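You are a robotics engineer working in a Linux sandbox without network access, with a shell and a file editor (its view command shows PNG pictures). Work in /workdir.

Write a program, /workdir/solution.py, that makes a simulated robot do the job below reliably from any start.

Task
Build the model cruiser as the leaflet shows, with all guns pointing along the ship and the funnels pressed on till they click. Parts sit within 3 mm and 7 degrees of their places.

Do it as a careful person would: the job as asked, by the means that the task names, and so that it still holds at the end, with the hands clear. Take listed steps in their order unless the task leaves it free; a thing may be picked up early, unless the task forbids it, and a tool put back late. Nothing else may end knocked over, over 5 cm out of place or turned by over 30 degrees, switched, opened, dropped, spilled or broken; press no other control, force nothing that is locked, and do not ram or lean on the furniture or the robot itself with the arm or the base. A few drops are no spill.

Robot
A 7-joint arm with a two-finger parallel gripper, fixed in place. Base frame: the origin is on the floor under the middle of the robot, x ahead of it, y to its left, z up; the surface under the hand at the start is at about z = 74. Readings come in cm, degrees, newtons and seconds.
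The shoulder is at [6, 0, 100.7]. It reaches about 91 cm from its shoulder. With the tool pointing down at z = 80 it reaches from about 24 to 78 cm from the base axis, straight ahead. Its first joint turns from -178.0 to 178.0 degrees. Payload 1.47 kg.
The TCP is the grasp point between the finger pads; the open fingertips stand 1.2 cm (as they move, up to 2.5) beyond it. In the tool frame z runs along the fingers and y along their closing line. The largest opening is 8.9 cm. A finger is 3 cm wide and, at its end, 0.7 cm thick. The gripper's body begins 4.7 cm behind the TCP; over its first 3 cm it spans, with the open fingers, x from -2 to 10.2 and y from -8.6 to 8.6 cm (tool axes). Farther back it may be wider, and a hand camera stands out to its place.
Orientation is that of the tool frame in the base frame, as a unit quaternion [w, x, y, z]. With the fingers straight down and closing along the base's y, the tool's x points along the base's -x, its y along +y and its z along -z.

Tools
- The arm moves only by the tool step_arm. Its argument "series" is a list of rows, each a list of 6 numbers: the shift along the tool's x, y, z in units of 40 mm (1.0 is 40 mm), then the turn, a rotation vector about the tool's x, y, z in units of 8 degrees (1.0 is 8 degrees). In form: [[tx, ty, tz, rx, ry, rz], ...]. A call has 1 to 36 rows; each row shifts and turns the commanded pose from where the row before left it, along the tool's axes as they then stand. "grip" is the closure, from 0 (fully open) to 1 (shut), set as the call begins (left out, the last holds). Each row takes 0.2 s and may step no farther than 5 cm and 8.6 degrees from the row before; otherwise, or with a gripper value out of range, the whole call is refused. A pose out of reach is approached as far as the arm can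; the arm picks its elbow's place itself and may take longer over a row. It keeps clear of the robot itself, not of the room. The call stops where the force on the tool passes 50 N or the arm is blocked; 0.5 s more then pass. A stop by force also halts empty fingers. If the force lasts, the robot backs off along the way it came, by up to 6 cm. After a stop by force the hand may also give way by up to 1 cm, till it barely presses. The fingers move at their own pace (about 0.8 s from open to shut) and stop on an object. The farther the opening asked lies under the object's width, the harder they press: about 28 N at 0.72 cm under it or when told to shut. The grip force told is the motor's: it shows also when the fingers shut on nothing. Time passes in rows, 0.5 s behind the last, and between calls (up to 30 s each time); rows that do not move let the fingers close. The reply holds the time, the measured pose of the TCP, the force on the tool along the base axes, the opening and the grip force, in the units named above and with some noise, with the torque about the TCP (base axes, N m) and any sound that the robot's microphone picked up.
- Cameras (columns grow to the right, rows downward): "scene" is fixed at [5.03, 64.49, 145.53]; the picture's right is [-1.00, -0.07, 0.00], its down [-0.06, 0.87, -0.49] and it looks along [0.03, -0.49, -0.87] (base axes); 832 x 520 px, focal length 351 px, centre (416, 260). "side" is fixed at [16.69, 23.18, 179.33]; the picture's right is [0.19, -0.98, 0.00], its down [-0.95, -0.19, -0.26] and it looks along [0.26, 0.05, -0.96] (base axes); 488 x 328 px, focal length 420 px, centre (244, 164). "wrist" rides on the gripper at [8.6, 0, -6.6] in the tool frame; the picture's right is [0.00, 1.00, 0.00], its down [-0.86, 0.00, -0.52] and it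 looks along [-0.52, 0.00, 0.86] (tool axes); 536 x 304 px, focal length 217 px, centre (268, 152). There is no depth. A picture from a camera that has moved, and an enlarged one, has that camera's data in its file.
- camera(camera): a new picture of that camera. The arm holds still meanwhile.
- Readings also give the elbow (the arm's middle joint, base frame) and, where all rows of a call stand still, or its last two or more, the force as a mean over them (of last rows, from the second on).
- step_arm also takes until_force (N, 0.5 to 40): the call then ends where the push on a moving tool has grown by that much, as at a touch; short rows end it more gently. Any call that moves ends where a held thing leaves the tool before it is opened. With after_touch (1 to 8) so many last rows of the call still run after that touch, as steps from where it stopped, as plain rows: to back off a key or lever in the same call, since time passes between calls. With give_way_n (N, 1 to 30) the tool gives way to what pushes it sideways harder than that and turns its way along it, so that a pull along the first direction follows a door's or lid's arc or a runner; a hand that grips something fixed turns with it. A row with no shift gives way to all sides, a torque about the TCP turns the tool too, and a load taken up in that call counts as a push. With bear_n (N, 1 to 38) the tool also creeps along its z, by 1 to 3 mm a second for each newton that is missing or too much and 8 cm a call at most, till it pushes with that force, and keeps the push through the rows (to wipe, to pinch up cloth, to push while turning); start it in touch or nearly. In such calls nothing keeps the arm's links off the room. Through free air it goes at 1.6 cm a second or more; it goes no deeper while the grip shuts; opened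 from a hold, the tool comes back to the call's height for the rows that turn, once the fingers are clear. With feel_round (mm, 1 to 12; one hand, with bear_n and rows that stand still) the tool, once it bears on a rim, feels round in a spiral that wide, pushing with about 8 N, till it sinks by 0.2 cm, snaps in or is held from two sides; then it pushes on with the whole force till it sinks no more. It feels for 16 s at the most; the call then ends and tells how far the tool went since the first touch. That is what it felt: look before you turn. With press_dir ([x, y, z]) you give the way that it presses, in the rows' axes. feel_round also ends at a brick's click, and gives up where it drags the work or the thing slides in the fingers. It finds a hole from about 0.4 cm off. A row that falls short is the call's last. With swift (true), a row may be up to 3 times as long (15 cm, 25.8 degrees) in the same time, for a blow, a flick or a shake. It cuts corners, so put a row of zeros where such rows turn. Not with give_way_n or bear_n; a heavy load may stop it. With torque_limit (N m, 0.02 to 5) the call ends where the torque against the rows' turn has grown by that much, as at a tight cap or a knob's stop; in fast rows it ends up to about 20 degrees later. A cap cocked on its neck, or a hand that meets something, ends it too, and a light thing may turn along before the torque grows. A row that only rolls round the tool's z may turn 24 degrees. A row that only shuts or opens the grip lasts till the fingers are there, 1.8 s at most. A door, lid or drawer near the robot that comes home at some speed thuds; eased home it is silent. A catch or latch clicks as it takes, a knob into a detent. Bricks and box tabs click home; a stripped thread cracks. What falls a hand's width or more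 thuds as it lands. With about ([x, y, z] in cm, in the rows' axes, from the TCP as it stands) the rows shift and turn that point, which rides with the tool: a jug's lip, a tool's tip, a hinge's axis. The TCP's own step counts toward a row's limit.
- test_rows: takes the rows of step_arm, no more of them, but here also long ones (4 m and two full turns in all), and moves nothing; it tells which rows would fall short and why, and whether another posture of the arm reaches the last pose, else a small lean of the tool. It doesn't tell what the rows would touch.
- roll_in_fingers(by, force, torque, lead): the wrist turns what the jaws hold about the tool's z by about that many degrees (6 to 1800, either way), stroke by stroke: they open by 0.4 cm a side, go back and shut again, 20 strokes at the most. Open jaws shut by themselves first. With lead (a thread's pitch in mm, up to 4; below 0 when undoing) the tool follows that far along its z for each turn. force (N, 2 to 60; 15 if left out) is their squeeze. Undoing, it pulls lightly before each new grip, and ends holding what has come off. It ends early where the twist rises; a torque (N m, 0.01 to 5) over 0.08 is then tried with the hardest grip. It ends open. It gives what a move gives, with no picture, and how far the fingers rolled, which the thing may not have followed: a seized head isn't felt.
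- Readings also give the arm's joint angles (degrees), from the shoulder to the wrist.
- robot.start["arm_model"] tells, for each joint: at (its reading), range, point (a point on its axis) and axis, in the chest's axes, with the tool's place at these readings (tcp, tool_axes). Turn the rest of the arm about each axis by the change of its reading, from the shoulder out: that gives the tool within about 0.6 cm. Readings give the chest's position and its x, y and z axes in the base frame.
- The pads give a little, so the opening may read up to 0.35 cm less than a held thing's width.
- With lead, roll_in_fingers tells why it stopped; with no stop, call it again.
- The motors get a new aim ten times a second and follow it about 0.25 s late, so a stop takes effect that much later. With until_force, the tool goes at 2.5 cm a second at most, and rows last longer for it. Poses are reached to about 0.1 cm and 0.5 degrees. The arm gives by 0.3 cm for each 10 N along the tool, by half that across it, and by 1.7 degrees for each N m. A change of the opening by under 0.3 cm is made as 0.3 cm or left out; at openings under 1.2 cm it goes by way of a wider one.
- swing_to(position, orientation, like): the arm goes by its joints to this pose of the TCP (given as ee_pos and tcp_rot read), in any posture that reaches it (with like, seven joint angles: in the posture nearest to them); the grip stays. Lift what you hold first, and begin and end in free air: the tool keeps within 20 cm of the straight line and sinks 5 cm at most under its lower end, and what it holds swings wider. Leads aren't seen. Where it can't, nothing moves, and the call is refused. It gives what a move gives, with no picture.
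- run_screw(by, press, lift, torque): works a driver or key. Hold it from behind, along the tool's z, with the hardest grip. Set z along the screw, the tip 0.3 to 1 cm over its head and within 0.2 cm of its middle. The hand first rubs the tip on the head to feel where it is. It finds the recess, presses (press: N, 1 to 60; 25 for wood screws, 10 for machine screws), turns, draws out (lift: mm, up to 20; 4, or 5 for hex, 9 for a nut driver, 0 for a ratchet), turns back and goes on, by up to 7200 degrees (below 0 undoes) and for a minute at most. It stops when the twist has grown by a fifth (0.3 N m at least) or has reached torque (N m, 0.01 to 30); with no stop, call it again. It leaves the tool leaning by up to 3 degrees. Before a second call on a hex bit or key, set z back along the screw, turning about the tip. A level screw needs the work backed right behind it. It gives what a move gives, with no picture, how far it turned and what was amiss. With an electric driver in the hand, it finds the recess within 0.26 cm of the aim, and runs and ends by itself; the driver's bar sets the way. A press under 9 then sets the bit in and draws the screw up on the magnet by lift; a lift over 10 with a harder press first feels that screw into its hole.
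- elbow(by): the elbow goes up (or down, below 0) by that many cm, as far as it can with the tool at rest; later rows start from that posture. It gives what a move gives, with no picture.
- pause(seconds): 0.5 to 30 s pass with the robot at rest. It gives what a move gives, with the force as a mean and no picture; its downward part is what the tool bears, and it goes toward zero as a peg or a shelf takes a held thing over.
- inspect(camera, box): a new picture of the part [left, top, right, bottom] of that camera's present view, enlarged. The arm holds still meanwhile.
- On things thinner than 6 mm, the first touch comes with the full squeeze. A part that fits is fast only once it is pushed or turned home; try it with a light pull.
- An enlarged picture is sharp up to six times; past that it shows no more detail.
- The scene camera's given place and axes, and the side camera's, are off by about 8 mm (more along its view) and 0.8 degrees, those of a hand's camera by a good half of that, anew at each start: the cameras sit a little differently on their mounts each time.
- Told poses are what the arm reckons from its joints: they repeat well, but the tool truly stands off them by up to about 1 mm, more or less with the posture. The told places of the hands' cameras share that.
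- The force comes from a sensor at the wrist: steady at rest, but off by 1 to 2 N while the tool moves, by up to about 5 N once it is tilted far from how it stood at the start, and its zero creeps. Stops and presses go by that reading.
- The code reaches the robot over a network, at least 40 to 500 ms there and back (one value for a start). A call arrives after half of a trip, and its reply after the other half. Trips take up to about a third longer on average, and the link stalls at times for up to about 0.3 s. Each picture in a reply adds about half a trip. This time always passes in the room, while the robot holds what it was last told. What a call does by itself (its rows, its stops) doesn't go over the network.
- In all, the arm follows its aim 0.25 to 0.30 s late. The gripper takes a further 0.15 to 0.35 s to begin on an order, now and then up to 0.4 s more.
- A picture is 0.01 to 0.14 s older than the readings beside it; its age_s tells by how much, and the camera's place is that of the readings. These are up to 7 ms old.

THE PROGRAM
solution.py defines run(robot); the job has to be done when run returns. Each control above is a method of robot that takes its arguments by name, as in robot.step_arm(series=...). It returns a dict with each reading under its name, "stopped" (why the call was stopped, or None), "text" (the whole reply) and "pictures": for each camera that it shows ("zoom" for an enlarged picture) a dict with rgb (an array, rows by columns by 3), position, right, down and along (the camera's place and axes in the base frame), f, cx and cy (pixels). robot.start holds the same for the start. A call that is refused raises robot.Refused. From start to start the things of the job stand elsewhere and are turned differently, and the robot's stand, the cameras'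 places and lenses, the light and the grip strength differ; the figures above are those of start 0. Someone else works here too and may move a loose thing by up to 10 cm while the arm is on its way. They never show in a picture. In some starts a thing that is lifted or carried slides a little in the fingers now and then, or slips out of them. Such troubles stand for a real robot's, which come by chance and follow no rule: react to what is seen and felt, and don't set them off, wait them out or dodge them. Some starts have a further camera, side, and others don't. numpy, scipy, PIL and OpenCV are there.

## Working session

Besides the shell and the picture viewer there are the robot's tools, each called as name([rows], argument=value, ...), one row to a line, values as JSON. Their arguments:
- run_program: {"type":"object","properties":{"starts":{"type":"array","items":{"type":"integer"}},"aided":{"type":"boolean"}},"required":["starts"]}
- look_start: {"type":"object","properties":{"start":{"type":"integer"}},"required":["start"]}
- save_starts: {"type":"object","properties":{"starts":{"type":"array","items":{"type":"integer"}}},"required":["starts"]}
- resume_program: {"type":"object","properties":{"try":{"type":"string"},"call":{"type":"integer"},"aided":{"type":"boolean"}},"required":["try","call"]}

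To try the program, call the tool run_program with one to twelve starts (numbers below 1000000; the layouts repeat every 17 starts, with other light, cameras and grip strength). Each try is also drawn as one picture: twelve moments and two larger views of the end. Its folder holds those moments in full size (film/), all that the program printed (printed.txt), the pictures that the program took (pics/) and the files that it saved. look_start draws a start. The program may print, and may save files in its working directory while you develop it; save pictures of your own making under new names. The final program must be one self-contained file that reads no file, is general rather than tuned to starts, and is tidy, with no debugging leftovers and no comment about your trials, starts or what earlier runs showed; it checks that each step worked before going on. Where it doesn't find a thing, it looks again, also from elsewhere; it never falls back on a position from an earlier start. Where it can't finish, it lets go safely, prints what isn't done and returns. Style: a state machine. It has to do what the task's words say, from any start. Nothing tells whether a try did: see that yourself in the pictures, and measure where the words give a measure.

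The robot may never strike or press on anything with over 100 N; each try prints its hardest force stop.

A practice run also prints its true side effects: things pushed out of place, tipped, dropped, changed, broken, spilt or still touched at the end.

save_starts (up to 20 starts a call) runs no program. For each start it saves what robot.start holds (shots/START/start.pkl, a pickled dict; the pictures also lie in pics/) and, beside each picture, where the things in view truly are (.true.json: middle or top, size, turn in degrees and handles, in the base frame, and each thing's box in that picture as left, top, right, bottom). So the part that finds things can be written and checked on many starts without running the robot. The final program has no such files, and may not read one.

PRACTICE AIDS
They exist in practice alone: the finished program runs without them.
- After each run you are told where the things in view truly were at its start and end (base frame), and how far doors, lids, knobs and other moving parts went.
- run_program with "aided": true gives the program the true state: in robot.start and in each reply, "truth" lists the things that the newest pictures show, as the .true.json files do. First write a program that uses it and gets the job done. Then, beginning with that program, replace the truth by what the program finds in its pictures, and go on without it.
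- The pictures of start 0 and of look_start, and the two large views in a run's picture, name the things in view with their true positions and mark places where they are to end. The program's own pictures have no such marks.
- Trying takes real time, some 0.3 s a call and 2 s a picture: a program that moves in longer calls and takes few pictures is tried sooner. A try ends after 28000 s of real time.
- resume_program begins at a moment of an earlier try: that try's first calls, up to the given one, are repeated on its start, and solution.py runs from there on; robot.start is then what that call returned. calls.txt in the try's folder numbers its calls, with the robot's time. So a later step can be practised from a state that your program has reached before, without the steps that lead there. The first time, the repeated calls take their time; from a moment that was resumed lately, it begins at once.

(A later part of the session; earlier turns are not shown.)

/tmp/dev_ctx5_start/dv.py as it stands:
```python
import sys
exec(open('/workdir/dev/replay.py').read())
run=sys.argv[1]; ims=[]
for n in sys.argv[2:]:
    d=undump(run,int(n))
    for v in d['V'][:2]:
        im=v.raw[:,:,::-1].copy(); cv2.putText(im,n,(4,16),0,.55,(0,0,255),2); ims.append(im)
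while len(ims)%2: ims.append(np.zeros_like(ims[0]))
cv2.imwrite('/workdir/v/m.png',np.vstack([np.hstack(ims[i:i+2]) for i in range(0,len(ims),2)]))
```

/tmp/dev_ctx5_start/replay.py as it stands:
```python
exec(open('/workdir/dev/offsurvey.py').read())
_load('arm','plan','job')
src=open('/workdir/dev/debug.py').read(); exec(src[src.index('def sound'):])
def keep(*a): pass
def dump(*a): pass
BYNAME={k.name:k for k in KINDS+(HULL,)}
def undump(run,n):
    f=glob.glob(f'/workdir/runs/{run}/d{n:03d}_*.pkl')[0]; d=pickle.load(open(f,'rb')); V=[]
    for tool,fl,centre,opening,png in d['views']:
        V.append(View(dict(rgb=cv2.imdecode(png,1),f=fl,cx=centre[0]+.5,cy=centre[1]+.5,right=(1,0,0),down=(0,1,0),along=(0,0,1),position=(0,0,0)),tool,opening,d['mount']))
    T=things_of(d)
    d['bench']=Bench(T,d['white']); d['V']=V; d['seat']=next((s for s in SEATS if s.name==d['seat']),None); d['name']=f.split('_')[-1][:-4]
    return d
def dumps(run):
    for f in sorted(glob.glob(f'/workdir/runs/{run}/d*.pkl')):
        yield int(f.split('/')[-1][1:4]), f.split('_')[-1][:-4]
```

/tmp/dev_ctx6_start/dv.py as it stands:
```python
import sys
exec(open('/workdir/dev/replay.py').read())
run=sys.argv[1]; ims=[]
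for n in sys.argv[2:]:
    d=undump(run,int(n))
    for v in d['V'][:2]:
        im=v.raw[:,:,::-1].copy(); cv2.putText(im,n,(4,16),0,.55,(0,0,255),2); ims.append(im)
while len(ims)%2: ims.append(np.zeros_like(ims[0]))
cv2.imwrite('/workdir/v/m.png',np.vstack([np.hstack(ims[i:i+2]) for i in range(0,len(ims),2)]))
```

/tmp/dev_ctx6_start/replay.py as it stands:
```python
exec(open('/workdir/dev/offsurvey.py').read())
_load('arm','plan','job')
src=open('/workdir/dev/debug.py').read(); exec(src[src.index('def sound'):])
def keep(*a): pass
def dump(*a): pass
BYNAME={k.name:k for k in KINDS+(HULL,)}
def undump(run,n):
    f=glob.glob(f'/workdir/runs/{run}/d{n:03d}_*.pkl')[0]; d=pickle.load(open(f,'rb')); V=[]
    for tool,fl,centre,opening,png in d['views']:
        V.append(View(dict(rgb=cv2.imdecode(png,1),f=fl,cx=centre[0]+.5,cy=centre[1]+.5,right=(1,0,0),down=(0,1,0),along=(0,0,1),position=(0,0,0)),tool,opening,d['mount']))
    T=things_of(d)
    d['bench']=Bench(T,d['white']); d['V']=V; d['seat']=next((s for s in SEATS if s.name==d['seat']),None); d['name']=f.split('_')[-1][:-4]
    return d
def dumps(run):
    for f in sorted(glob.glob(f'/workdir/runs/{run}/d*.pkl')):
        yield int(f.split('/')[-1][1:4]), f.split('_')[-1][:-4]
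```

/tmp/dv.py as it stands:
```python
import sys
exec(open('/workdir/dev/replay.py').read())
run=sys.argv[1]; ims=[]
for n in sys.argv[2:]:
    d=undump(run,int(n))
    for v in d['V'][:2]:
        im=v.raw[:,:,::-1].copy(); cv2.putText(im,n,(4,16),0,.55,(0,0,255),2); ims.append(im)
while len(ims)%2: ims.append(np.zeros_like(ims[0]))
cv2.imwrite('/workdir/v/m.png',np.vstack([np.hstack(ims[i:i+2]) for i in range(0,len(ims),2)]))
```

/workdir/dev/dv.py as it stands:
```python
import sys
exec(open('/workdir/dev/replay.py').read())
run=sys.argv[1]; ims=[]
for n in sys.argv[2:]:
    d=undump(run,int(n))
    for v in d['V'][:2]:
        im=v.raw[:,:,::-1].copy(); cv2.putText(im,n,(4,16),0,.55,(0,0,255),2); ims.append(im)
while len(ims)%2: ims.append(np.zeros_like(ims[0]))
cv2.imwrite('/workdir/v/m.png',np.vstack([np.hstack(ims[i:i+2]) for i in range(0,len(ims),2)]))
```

```bash
cd /workdir; grep -n "DROPPED" -B14 -A22 runs/027_start50/log.txt | cut -c1-170; python3 dev/dv.py 027_start50 28 29 30
```

```text
583-  52.3 STATE APPROACH deckhouse 279
584-  52.3    . [40.97 43.62 83.22] w 3.84 0.0 F [-0.2  0.   0.3] j [ 59.  26.  -9. 106.   5.  48.   1.]  
585-  52.3    . [40.98 43.63 83.24] w 7.65 0.0 F [-0.1  0.   0.5] j [ 59.  26.  -9. 106.   5.  48.   1.]  
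586-  52.3    . [40.98 43.63 83.24] w 7.65 0.1 F [-0.1  0.   0.5] j [ 59.  26.  -9. 106.   5.  48.   1.]  
587-  54.0 SEEN 0.663 0.721 [ 0.06  0.01 -0.03 -0.05  0.11  0.06  0.01]
588-  54.0    kept 36
589-  54.0 STATE GRASP deckhouse 283
590-  54.0    . [41.03 43.54 80.87] w 7.65 0.1 F [0.2 0.1 0.3] j [ 59.  28.  -8. 106.   6.  46.   0.]  
591-  54.0    . [41.04 43.55 78.16] w 7.65 0.2 F [0.3 0.  0.4] j [ 58.  31.  -8. 107.   6.  42.   1.]  
592-  54.0    . [41.06 43.63 78.37] w 5.88 22.0 F [ 0.3 -0.4  3.4] j [ 58.  31.  -8. 107.   6.  42.   0.]  
593-  54.0 GRIP 5.88 5.88 22.0 [-0.06  0.05  0.14]
594-  54.0    . [41.02 43.54 81.72] w 5.88 22.2 F [ 0.4  0.1 -0.5] j [ 59.  28.  -8. 106.   5.  46.   1.]  
595-  54.0 STATE CARRY deckhouse 287
596-  54.1    . [50.05 50.17 90.03] w 4.96 0.1 F [-0.1  0.   0.1] j [54. 45. -9. 64.  7. 72.  0.] stopped in row 11: the held thing left the tool; the commanded pose is n
597:  54.1 DROPPED deckhouse CARRY [47.7  52.41 86.95] 
598-  54.1 STATE SEARCH deckhouse 288
599-  54.1    . [44.98 49.01 98.81] w 4.96 0.1 F [0.1 0.3 0.5] j [ 59.  16.  -8. 101.   3.  44.  -2.]  
600-  54.1    . [45.01 49.01 98.8 ] w 4.96 0.1 F [0.3 0.5 0.5] j [ 59.  16.  -8. 101.   4.  44.  -2.]  
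601-  54.1    dump 28
602-  54.5   cand deckhouse 0.29 [57.61 59.09 75.39] [0. 0. 1.]
603-  54.5   cand deckhouse 0.282 [58.97 57.73 75.39] [-0.  0.  1.]
604-  54.5   cand deckhouse 0.276 [61.72 54.98 75.39] [-0.  0.  1.]
605-  54.5   cand deckhouse 0.265 [60.78 55.92 75.39] [ 0. -0.  1.]
606-  57.2   cand deckhouse 0.887 [47.23 52.3  81.87] [-0.    0.2  -0.98]
607-  57.2    found
608-  57.2   cand deckhouse 0.777 [48.41 51.15 82.06] [-0.01 -0.21 -0.98]
609-  57.2   cand deckhouse 0.704 [47.01 52.05 82.77] [-0.    0.01  1.  ]
610-  57.2   cand deckhouse 0.586 [45.37 53.95 82.27] [-0.02 -0.21  0.98]
611-  57.2   cand deckhouse 0.504 [48.42 50.67 82.1 ] [ 0.03 -0.03  1.  ]
612-  57.2   cand deckhouse 0.387 [45.32 54.04 82.71] [-0.04  0.09 -0.99]
613-  57.2   cand deckhouse 0.352 [49.74 53.73 82.65] [ 0.06 -0.07 -1.  ]
614-  57.2   cand deckhouse 0.264 [48.46 54.77 82.48] [ 0.09 -0.08 -0.99]
615-  57.2 SEARCHED []
616-  57.2 STATE CHOOSE deckhouse 291
617-  57.2 STATE INSPECT deckhouse 291
618-  57.2    . [39.46 57.35 99.63] w 4.96 0.2 F [ 0.4 -0.1 -0.1] j [ 69.  33. -20.  71.  24.  70. 119.]  
619-  57.2    . [39.45 57.35 99.65] w 4.96 0.0 F [0.4 0.  0. ] j [ 69.  33. -19.  71.  24.  70. 118.]  
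```

View /workdir/v/m.png

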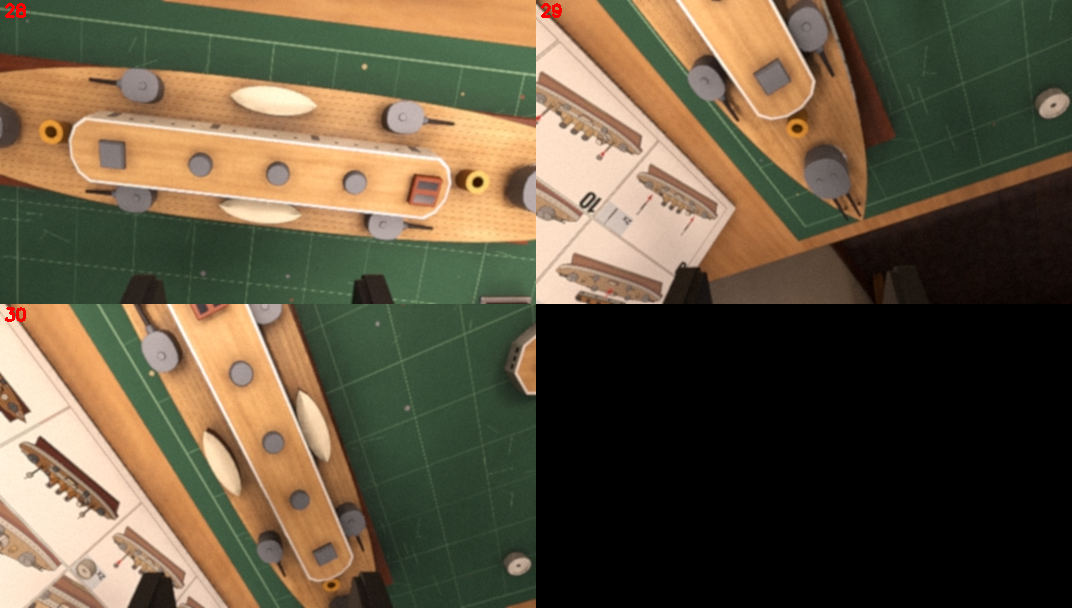

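```bash
cd /workdir; ls dev; wc -l dev/*.py solution.py
```

```text
arm.py
b
bench.py
build.sh
cal0.pkl
debug.py
dv.py
e1.py
e2.py
e3.py
e4.py
e5.py
ed.py
geom.py
head.py
job.py
kin.py
ks
lg
measure_parts.py
models.py
mont.py
off.py
offsurvey.py
plan.py
remeasure.py
replay.py
rs
survey.py
vis.py
xlib.py
   117 dev/arm.py
   162 dev/bench.py
    52 dev/debug.py
     9 dev/dv.py
    43 dev/e1.py
    20 dev/e2.py
    16 dev/e3.py
    32 dev/e4.py
     9 dev/e5.py
     5 dev/ed.py
   202 dev/geom.py
    11 dev/head.py
   689 dev/job.py
    97 dev/kin.py
    49 dev/measure_parts.py
   171 dev/models.py
    11 dev/mont.py
    36 dev/off.py
    18 dev/offsurvey.py
   217 dev/plan.py
    19 dev/remeasure.py
    16 dev/replay.py
   180 dev/survey.py
   227 dev/vis.py
    47 dev/xlib.py
  2125 solution.py
  4580 total
```

```bash
cd /workdir; cat dev/survey.py dev/bench.py
```

```text
# ---------------------------------------------------------------- finding things

WORK_AREA = np.array([(-42.0, -38.0), (46.0, 20.0)])  # about the hull, in its axes
DECK_AREA = np.array([(-25.0, -5.0), (25.0, 5.0)])
CLEARLY = 0.42  # the least score of a fit that counts as the thing being there

ON_TABLE = play(0.3, 0.06, 0.3, 5.0)
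IN_HOLDER = play(0.2, 0.05, 2.0, 0.1)
ANYHOW = play(0.4, 0.3, 8.0, 8.0)
LEVEL = play(1.0, 0.01, 0.01, 2.0)
FINE = (0.5, 0.3, 0.18, 0.1, 0.06)  # the reaches of a fit in a near view


def is_there(fit):
    return max(fit.score, 0.75 * fit.match) > CLEARLY


def on_table(hull):
    return flat(*hull.place[:2, 3], TABLE, heading(hull.place[:, 0]))


def find_hull(view):
    """(score, pose) of what looks most like the hull, anywhere before the robot."""
    finder = Finder(view, np.eye(4), (-30, -105), (120, 105), 2.0)
    return max(finder.best(HULL.shape, pose((0, 0, TABLE + DECK)), range(0, 360, 3), 1), default=(0.0, None),
               key=lambda found: found[0])


def calibrate(hull, views):
    """The hull's pose and the camera's true seat on the hand, from views of the hull from all round; or None."""
    def misfit(values, scatter):
        place, mount = hull.place @ flat(*values[:4]), nudge(values[4:])
        errors = [(Sighting(view, hull.shape, inv(view.told @ mount) @ place).pixels(index) - pixels).ravel()
                  / math.sqrt(len(index)) for view, index, pixels in singly]
        return np.concatenate(errors + [scatter * values / (1, 1, 0.1, 1, 0.4, 0.4, 0.5, 0.4, 0.4, 0.4)])

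    singly = []
    for view in views:
        finder = Finder(view, on_table(hull), (-32, -10), (32, 10), 4.0)
        hits = finder.best(HULL.shape, pose((0, 0, DECK)), (-1.5, 0, 1.5), 1, 3.0)
        fit = Bench().fit(Thing(HULL, hits[0][1] if hits else hull.place), [view], play(0.5, 0.7, 0.7, 1), FINE)
        if fit.match > 0.6:
            singly.append((view, *view.sighting(hull.shape, fit.place).samples()[:2]))
    solution = optimize.least_squares(misfit, np.zeros(10), args=[0.25])
    solution = optimize.least_squares(misfit, solution.x, args=[math.sqrt(2 * solution.cost / max(len(singly), 1))])
    log('calibrate', len(singly), solution.cost, solution.x)  #DEV
    if len(singly) < len(views) - 2 or solution.cost > 5 * len(singly):
        return None
    return hull.place @ flat(*solution.x[:4]), nudge(solution.x[4:])


def straight_rim(mask, places):
    """The ends of the longest straight piece among the first marked cells of a mask's columns."""
    mask = ndimage.binary_opening(mask, np.ones((2, 4)))
    columns = np.flatnonzero(mask.sum(0) > 3)
    points = places[mask.argmax(0)[columns], columns]
    best = points[:0]
    for a, b in itertools.combinations(points[::3], 2):
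        if np.linalg.norm(b - a) > 6:
            close = points[np.abs((points - a) @ (unit(b - a)[::-1] * (1, -1))) < 0.5]
            best = close if len(close) > len(best) else best
    if len(best) < 20:
        return None
    middle = best.mean(0)
    along = np.linalg.svd(best - middle)[2][0]
    return middle + np.outer((best[[0, -1]] - middle) @ along, along)


def find_surroundings(view, hull):
    """Obstacles for the leaflet behind the hull and the other kit beside it, and the green mat's free places."""
    def colour_on_hull(points):
        return np.median(view.colours(view.pixels(apply(inv(view.camera) @ hull.place, points))), axis=0) + 1

    frame, obstacles = on_table(hull), []
    places = np.stack(np.meshgrid(np.arange(-50, 70, 0.5), np.arange(-42, 40, 0.5), 0.0), -1)[:, :, 0]
    pixels = view.pixels(apply(inv(view.camera) @ frame, places))
    shown = cv2.remap(view.unhidden([hull]), pixels.astype(np.float32), None, cv2.INTER_NEAREST) > 0
    red, green, blue = np.moveaxis(view.colours(pixels) + 1, -1, 0)
    x, y, places = places[..., 0], places[..., 1], places[..., :2]
    white = colour_on_hull(np.concatenate([np.c_[circle(1.0) + (at, 0), np.full(24, 0.4)] for at in (-17.6, 17.6)]))
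    wood = colour_on_hull(np.c_[circle(2.5) * (2, 1), np.zeros(24)])

    paper = (blue / red > (white[2] / white[0] + wood[2] / wood[0]) / 2) & (green > 0.55 * wood[1]) & (red > 0.8 * green)
    ends = straight_rim(shown & paper & (y > 7) & (np.abs(x) < 40), places)
    if ends is not None:
        half = np.linalg.norm(ends[1] - ends[0]) / 2 + 1.5
        layers = [(rectangle(half, 12 - front / 2) + (0, 12 + front / 2), z) for front, z in ((-0.6, 0), (15, 26.5))]
        obstacles.append(obstacle(frame @ flat(*ends.mean(0), 0, heading(ends[1] - ends[0])), Solid(layers, seen=False)))

    before = shown & (np.abs(x) < 22) & (np.abs(y + 15) < 8)
    blueness = blue / green / np.median((blue / green)[before])
    other_mat = shown & (blueness > 1.45) & (red < green) & (x > 20)
    ends = straight_rim(other_mat.T, places.transpose(1, 0, 2))
    if ends is not None:
        edge = frame @ flat(*ends[1], 0, heading(ends[1] - ends[0]) - 90)
        obstacles.append(obstacle(edge, box((4, -38, 0), (12, 0, 2.8)), box((11, -42, 0), (35, 4, 14)),
                                  box((7, 4, 0), (35, 30, 28))))
    mat = ndimage.binary_closing(shown & (green > 1.1 * red) & (blueness < 1.25), iterations=6)
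    return obstacles, apply(frame, np.c_[places.reshape(-1, 2), 0 * x.ravel()][
        (ndimage.binary_erosion(mat, iterations=6) & (x % 2 == 0) & (y % 2 == 0)).ravel()])


def rests(kind):
    """The poses in which a thing can lie on a level top with its middle over the origin; first as it is supplied."""
    turns = [np.eye(3), turn((0, 1, 0), 90), turn((1, 0, 0), 180), turn((1, 0, 0), 90), turn((1, 0, 0), -90)]
    if kind is FUNNEL:
        turns[:2] = turns[1::-1]
    found = []
    for rotation in turns[:{1: 5, 2: 4}.get(kind.folds, 3)]:
        corners = kind.shape.corners @ rotation.T
        size = np.ptp(corners, axis=0)
        if size[2] < 2.3 * size[:2].min():
            found.append(pose(-(rotation @ kind.shape.middle) * (1, 1, 0) - UP * corners[:, 2].min(), rotation))
    return found[:1] if kind is HOLDER else found


def turns_for(kind, rest):
    """Yaws that are close enough for no edge of the thing to slip between them."""
    radius = np.linalg.norm(apply(rest, kind.shape.corners)[:, :2], axis=1).max()
    span = 360 / kind.folds if abs(rest[2, 2]) > 0.99 else 360
    return np.linspace(0, span, int(math.ceil(span * radius / 28)), endpoint=False)


def finders_for(views, frame, area, scale, known):
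    """A finder for each view, over as much of the area (in that frame) as the view shows."""
    finders = []
    grid = np.stack(np.meshgrid(*np.linspace(*area, 60).T, 0.0), -1).reshape(-1, 3)
    for view in views:
        shown = grid[view.shows(apply(frame, grid)), :2]
        if len(shown) > 20:
            finders.append(Finder(view, frame, shown.min(0) - 2, shown.max(0) + 2, scale, known))
    return finders


def candidates(bench, finders, kind, poses, count, spread):
    """(score, thing) for the likeliest places of a kind of thing, each fitted to the views that show it."""
    hits, things, result = [], [], []
    for finder, rest in itertools.product(finders, poses):
        for score, place in finder.best(kind.shape, rest, turns_for(kind, rest), count + 3):
            hits.append((score * (0.3 + bench.likeness(Thing(kind, place), [finder.view])), Thing(kind, place)))
    for _, thing in sorted(hits, key=lambda hit: -hit[0]):
        if len(things) < count and all(np.abs(thing.middle - t.middle).max() > 0.7
                                       or angle(thing.place[2, :3], t.place[2, :3]) > 20 for t in things):
            things.append(thing)
    views = list({id(f.view): f.view for f in finders}.values())
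    for thing in things:
        showing = [view for view in views if view.shows(thing.middle, -40)]
        starts = [moved(thing.place, thing.middle, (0, 0, 0, 0, 0, half_turn)) for half_turn in (0, 180)]
        starts += [thing.place @ flat(0, 0, 0, swing) for swing in (-18, 18) if kind is SMALL_TURRET]
        fits = [bench.fit(Thing(kind, start), showing, spread, (0.4, 0.25, 0.15), Fit) for start in starts]
        fit = max(fits, key=lambda f: f.score)
        result.append((fit.score, Thing(kind, fit.place)))
    return result


def find_things(bench, views, wanted, tumbled=False):
    """Adds to the bench as many of the wanted kinds as show clearly; tumbled ones may lie anyhow, also on the deck."""
    def accept(found):
        for score, thing in sorted(found, key=lambda hit: -hit[0]):
            log('  cand', thing.kind.name, score, thing.middle, thing.place[2, :3])  #DEV
            if score > CLEARLY and thing.kind in wanted and not bench.overlaps(thing):
                wanted.remove(thing.kind)
                bench.things.append(thing)
                log('   found')  #DEV

    wanted, frame = list(wanted), on_table(bench.hull)
    for large in (True, False, False):
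        kinds = [kind for kind in KINDS if kind in wanted and (kind in (DECKHOUSE, HOLDER)) == large]
        finders = finders_for(views, frame, WORK_AREA, 8.0 if tumbled else 6.0, bench.things) if kinds else []
        if tumbled and kinds:
            finders += finders_for(views, shifted(frame, DECK * UP), DECK_AREA, 8.0,
                                   [t for t in bench.things if t is not bench.hull])
        accept([hit for kind in kinds for hit in candidates(
            bench, finders, kind, rests(kind)[:5 if tumbled else int(kind is not MAST)],
            wanted.count(kind) + (7 if tumbled else 3), ANYHOW if tumbled else ON_TABLE)])
        for holder, hole in itertools.product(bench.of_kind(HOLDER), MAST_HOLES) if large and MAST in wanted else ():
            fit = bench.fit(Thing(MAST, holder.place @ hole), views, IN_HOLDER, (0.8, 0.4, 0.2))
            accept([(fit.score, Thing(MAST, fit.place))])


# ---------------------------------------------------------------- the bench

SWELL = 0.015  # how much fatter or thinner than they are things may look
ROOM, SWING = 1.5, 2.4  # kept round the hand on its way: empty, and with a part that may slide in it


def play(sideways, up, tilt, twist):
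    """How far a thing may be off its supposed pose, in cm and degrees, as the spread of a fit."""
    return sideways, sideways, up, tilt, tilt, twist


class Thing:
    """Something on the table; a part that has been put in its place knows its seat."""

    def __init__(self, kind, place):
        self.kind, self.shape, self.place, self.seat = kind, kind.shape, place, None
        self.may_wait = False  # whether it is known that it need not be fetched before its turn
        self.shunned = []  # the hand's orientations on it that have not worked

    @property
    def middle(self):
        return apply(self.place, self.shape.middle)


def obstacle(place, *solids):
    return Thing(Kind('obstacle', Shape(solids)), place)


class Bench:
    """The things as they were last seen, and the room that they leave for the arm."""

    def __init__(self, things=(), white=None):
        self.things, self.white = list(things), white

    def without(self, *things):
        return Bench((t for t in self.things if t not in things), self.white)

    def plus(self, *things):
        return Bench(self.things + list(things), self.white)

    def of_kind(self, kind):
        return [t for t in self.things if t.kind is kind]

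    @property
    def hull(self):
        return self.of_kind(HULL)[0]

    def gap(self, shape, place, within):
        """The distance of a placed shape from the nearest thing, as far as it is under within."""
        local = apply(inv(place), np.reshape([t.middle for t in self.things], (-1, 3)))
        apart = np.linalg.norm(local - local.clip(shape.low, shape.high), axis=1) - [t.shape.radius for t in self.things]
        for k in np.argsort(apart):
            if within <= 0 or apart[k] > within:
                break
            within = gap_between(shape, place, self.things[k].shape, self.things[k].place, within)
        return within

    def overlaps(self, thing):
        """Whether another loose part or a part of the ship already takes up this thing's room."""
        core = apply(thing.place, (thing.shape.cloud + thing.shape.middle) / 2)
        return any(t.shape.gap(apply(inv(t.place), core), 0.1) < -0.05 for t in self.things
                   if t.kind.grips or t.kind is HOLDER and thing.kind is not MAST)

    def clearance(self, tool, opening, load=None, within=ROOM):
        """The least gap round the hand and its load (a shape and its pose in the hand)."""
        for shape, place in [(hand(opening), tool)] + ([(load[0], tool @ load[1])] if load else []):
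            within = self.gap(shape, place, min(within, apply(place, shape.corners)[:, 2].min() - TABLE))
        return within

    def arm_clear(self, tools):
        """Whether the wrist and the forearm keep off the table and all things, for each tool pose."""
        arm = Posture(tools)
        shares = np.linspace(0, 0.8, 7)[:, None, None]
        balls = np.concatenate([[arm.flange], arm.wrist + shares * (arm.elbow - arm.wrist)])
        lowest = balls[..., 2].min(0) - LINK_RADIUS
        clear = lowest > TABLE + 2
        for thing in self.things:
            if thing.middle[2] + thing.shape.radius > lowest.min():
                local = apply(inv(thing.place), balls.reshape(-1, 3))
                gaps = np.min([solid.gap(local) for solid in thing.shape.solids], 0)
                clear &= gaps.reshape(len(balls), -1).min(0) > LINK_RADIUS
        return clear

    def route(self, start, goal, opening, load=None):
        """Tool poses from one polar pose to another: up, across as low as is safe, and down."""
        def clear(poses, margin):
            return not poses or (self.arm_clear(poses).all() and
                                 all(self.clearance(T, opening, load, margin) >= margin for T in poses))

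        ends = [self.clearance(from_polar(end), opening, load) for end in (start, goal)]
        short = np.abs(goal - start) @ (1, 1, 0, 0.2, 0.2, 0.2) < 5
        rooms = [min(0.8 * min(ends), ROOM)] if short else [SWING, ROOM] if load else [ROOM]
        for room, lift in itertools.product(rooms, (0, 1.5, 3, 5, 7.5, 10, 13, 17, 22, 28)):
            for inward in (0, 8) if lift > 3 else (0,):
                high = np.array([start, goal]) - (0, inward, 0, 0, 0, 0)
                high[:, 2] = max(start[2], goal[2]) + lift
                high = drawn_in(high)
                legs = joined(start, high[0]), joined(*high), joined(high[1], goal)
                margins = min(0.8 * ends[0] - 0.05, 0.6), room, min(0.8 * ends[1], 0.6)
                if all(clear(legs[k], margins[k]) for k in (1, 2, 0)):
                    return legs[0] + legs[1] + legs[2]
        return None

    def in_view(self, thing, tool, opening):
        """The share of a thing's edges that the hand's camera would have in sight from a tool pose."""
        camera = tool @ CAMERA
        points = thing.shape.points[thing.shape.visible(apply(inv(thing.place), camera[:3, 3]))]
        points = apply(thing.place, points[::1 + len(points) // 60])
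        seen = apply(inv(camera), points)
        shown = (np.abs(seen[:, :2]) < seen[:, 2:] * (1.15, 0.66)).all(1)
        for shape, place in [(hand(opening, False), tool)] + [(t.shape, t.place) for t in self.things if t is not thing]:
            shown &= ~shape.hides(apply(inv(place), camera[:3, 3]), apply(inv(place), points))
        return shown.mean()

    def viewpoint(self, point, distance, twist, lean, opening=WIDEST, thing=None):
        """A free tool pose whose camera looks at the point, as near to this twist and lean as may be."""
        poses, costs = [], []
        for a, b in itertools.product(range(-165, 166, 15), (-15, 0, 10, 20, 30)):
            T = hand_pose((0, 0, 0), heading(point - SHOULDER) + 180 + a, b)
            camera = T @ CAMERA
            poses.append(shifted(T, point - distance * unit(camera[:3, 2] - 0.15 * camera[:3, 1]) - camera[:3, 3]))
            costs.append(abs(a - twist) / 30 + abs(b - lean) / 10)
        costs = costs + Posture(poses).strain + np.where(self.arm_clear(poses), 0, np.inf)
        for share, k in itertools.product((0.7, 0.35), np.argsort(costs)[:np.isfinite(costs).sum()]):
            if (not thing or self.in_view(thing, poses[k], opening) > share) and self.clearance(poses[k], opening) >= ROOM:
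                return poses[k]
        return None

    def likeness(self, thing, views):
        """How well, from 0 to 1, the colours where a thing would show agree with its paints."""
        agreements, weights = [1.0], [1e-6]
        for view in views if self.white is not None else ():
            for paint, (colour, count) in view.paints(thing).items():
                red, green, blue = np.log(colour / self.white)
                least, most, redness, blueness = PAINTS[paint]
                light = (red + green + blue) / 3
                off = np.array([light - np.clip(light, least, most), red - green - redness, blue - green - blueness])
                agreements.append(math.exp(-0.5 * np.sum((off / (0.2, 0.18, 0.25)) ** 2)))
                weights.append(math.sqrt(count))
        return float(np.average(agreements, weights=weights))

    def fit(self, thing, views, spread, reaches, fitter=surest_fit, frame=None):
        """Fits a thing to the views. The fit has its place, and a score that counts its colours too."""
        fit = self.fit_together([thing], views, pose(thing.middle) if frame is None else frame, spread, reaches, fitter)
        fit.place = fit.change @ thing.place
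        fit.score = fit.match * (0.4 + 0.6 * self.likeness(Thing(thing.kind, fit.place), views))
        return fit

    def fit_together(self, things, views, frame, spread, reaches, fitter=surest_fit):
        """Fits things to the views as one body that shifts and turns in a frame. The fit has the change of its pose."""
        sightings = [view.sighting(t.shape, t.place, self.without(t).things) for view in views for t in things]

        def model(values):
            change = frame @ nudge(values[:6]) @ inv(frame)
            changes = {view: inv(view.camera) @ change @ view.camera for view in views}
            return [Sighting(s.view, s.shape, changes[s.view] @ s.place, s.blockers, values[6]) for s in sightings]

        fit = fitter(model, spread + (SWELL,), reaches)
        fit.change = frame @ nudge(fit.values[:6]) @ inv(frame)
        return fit
```

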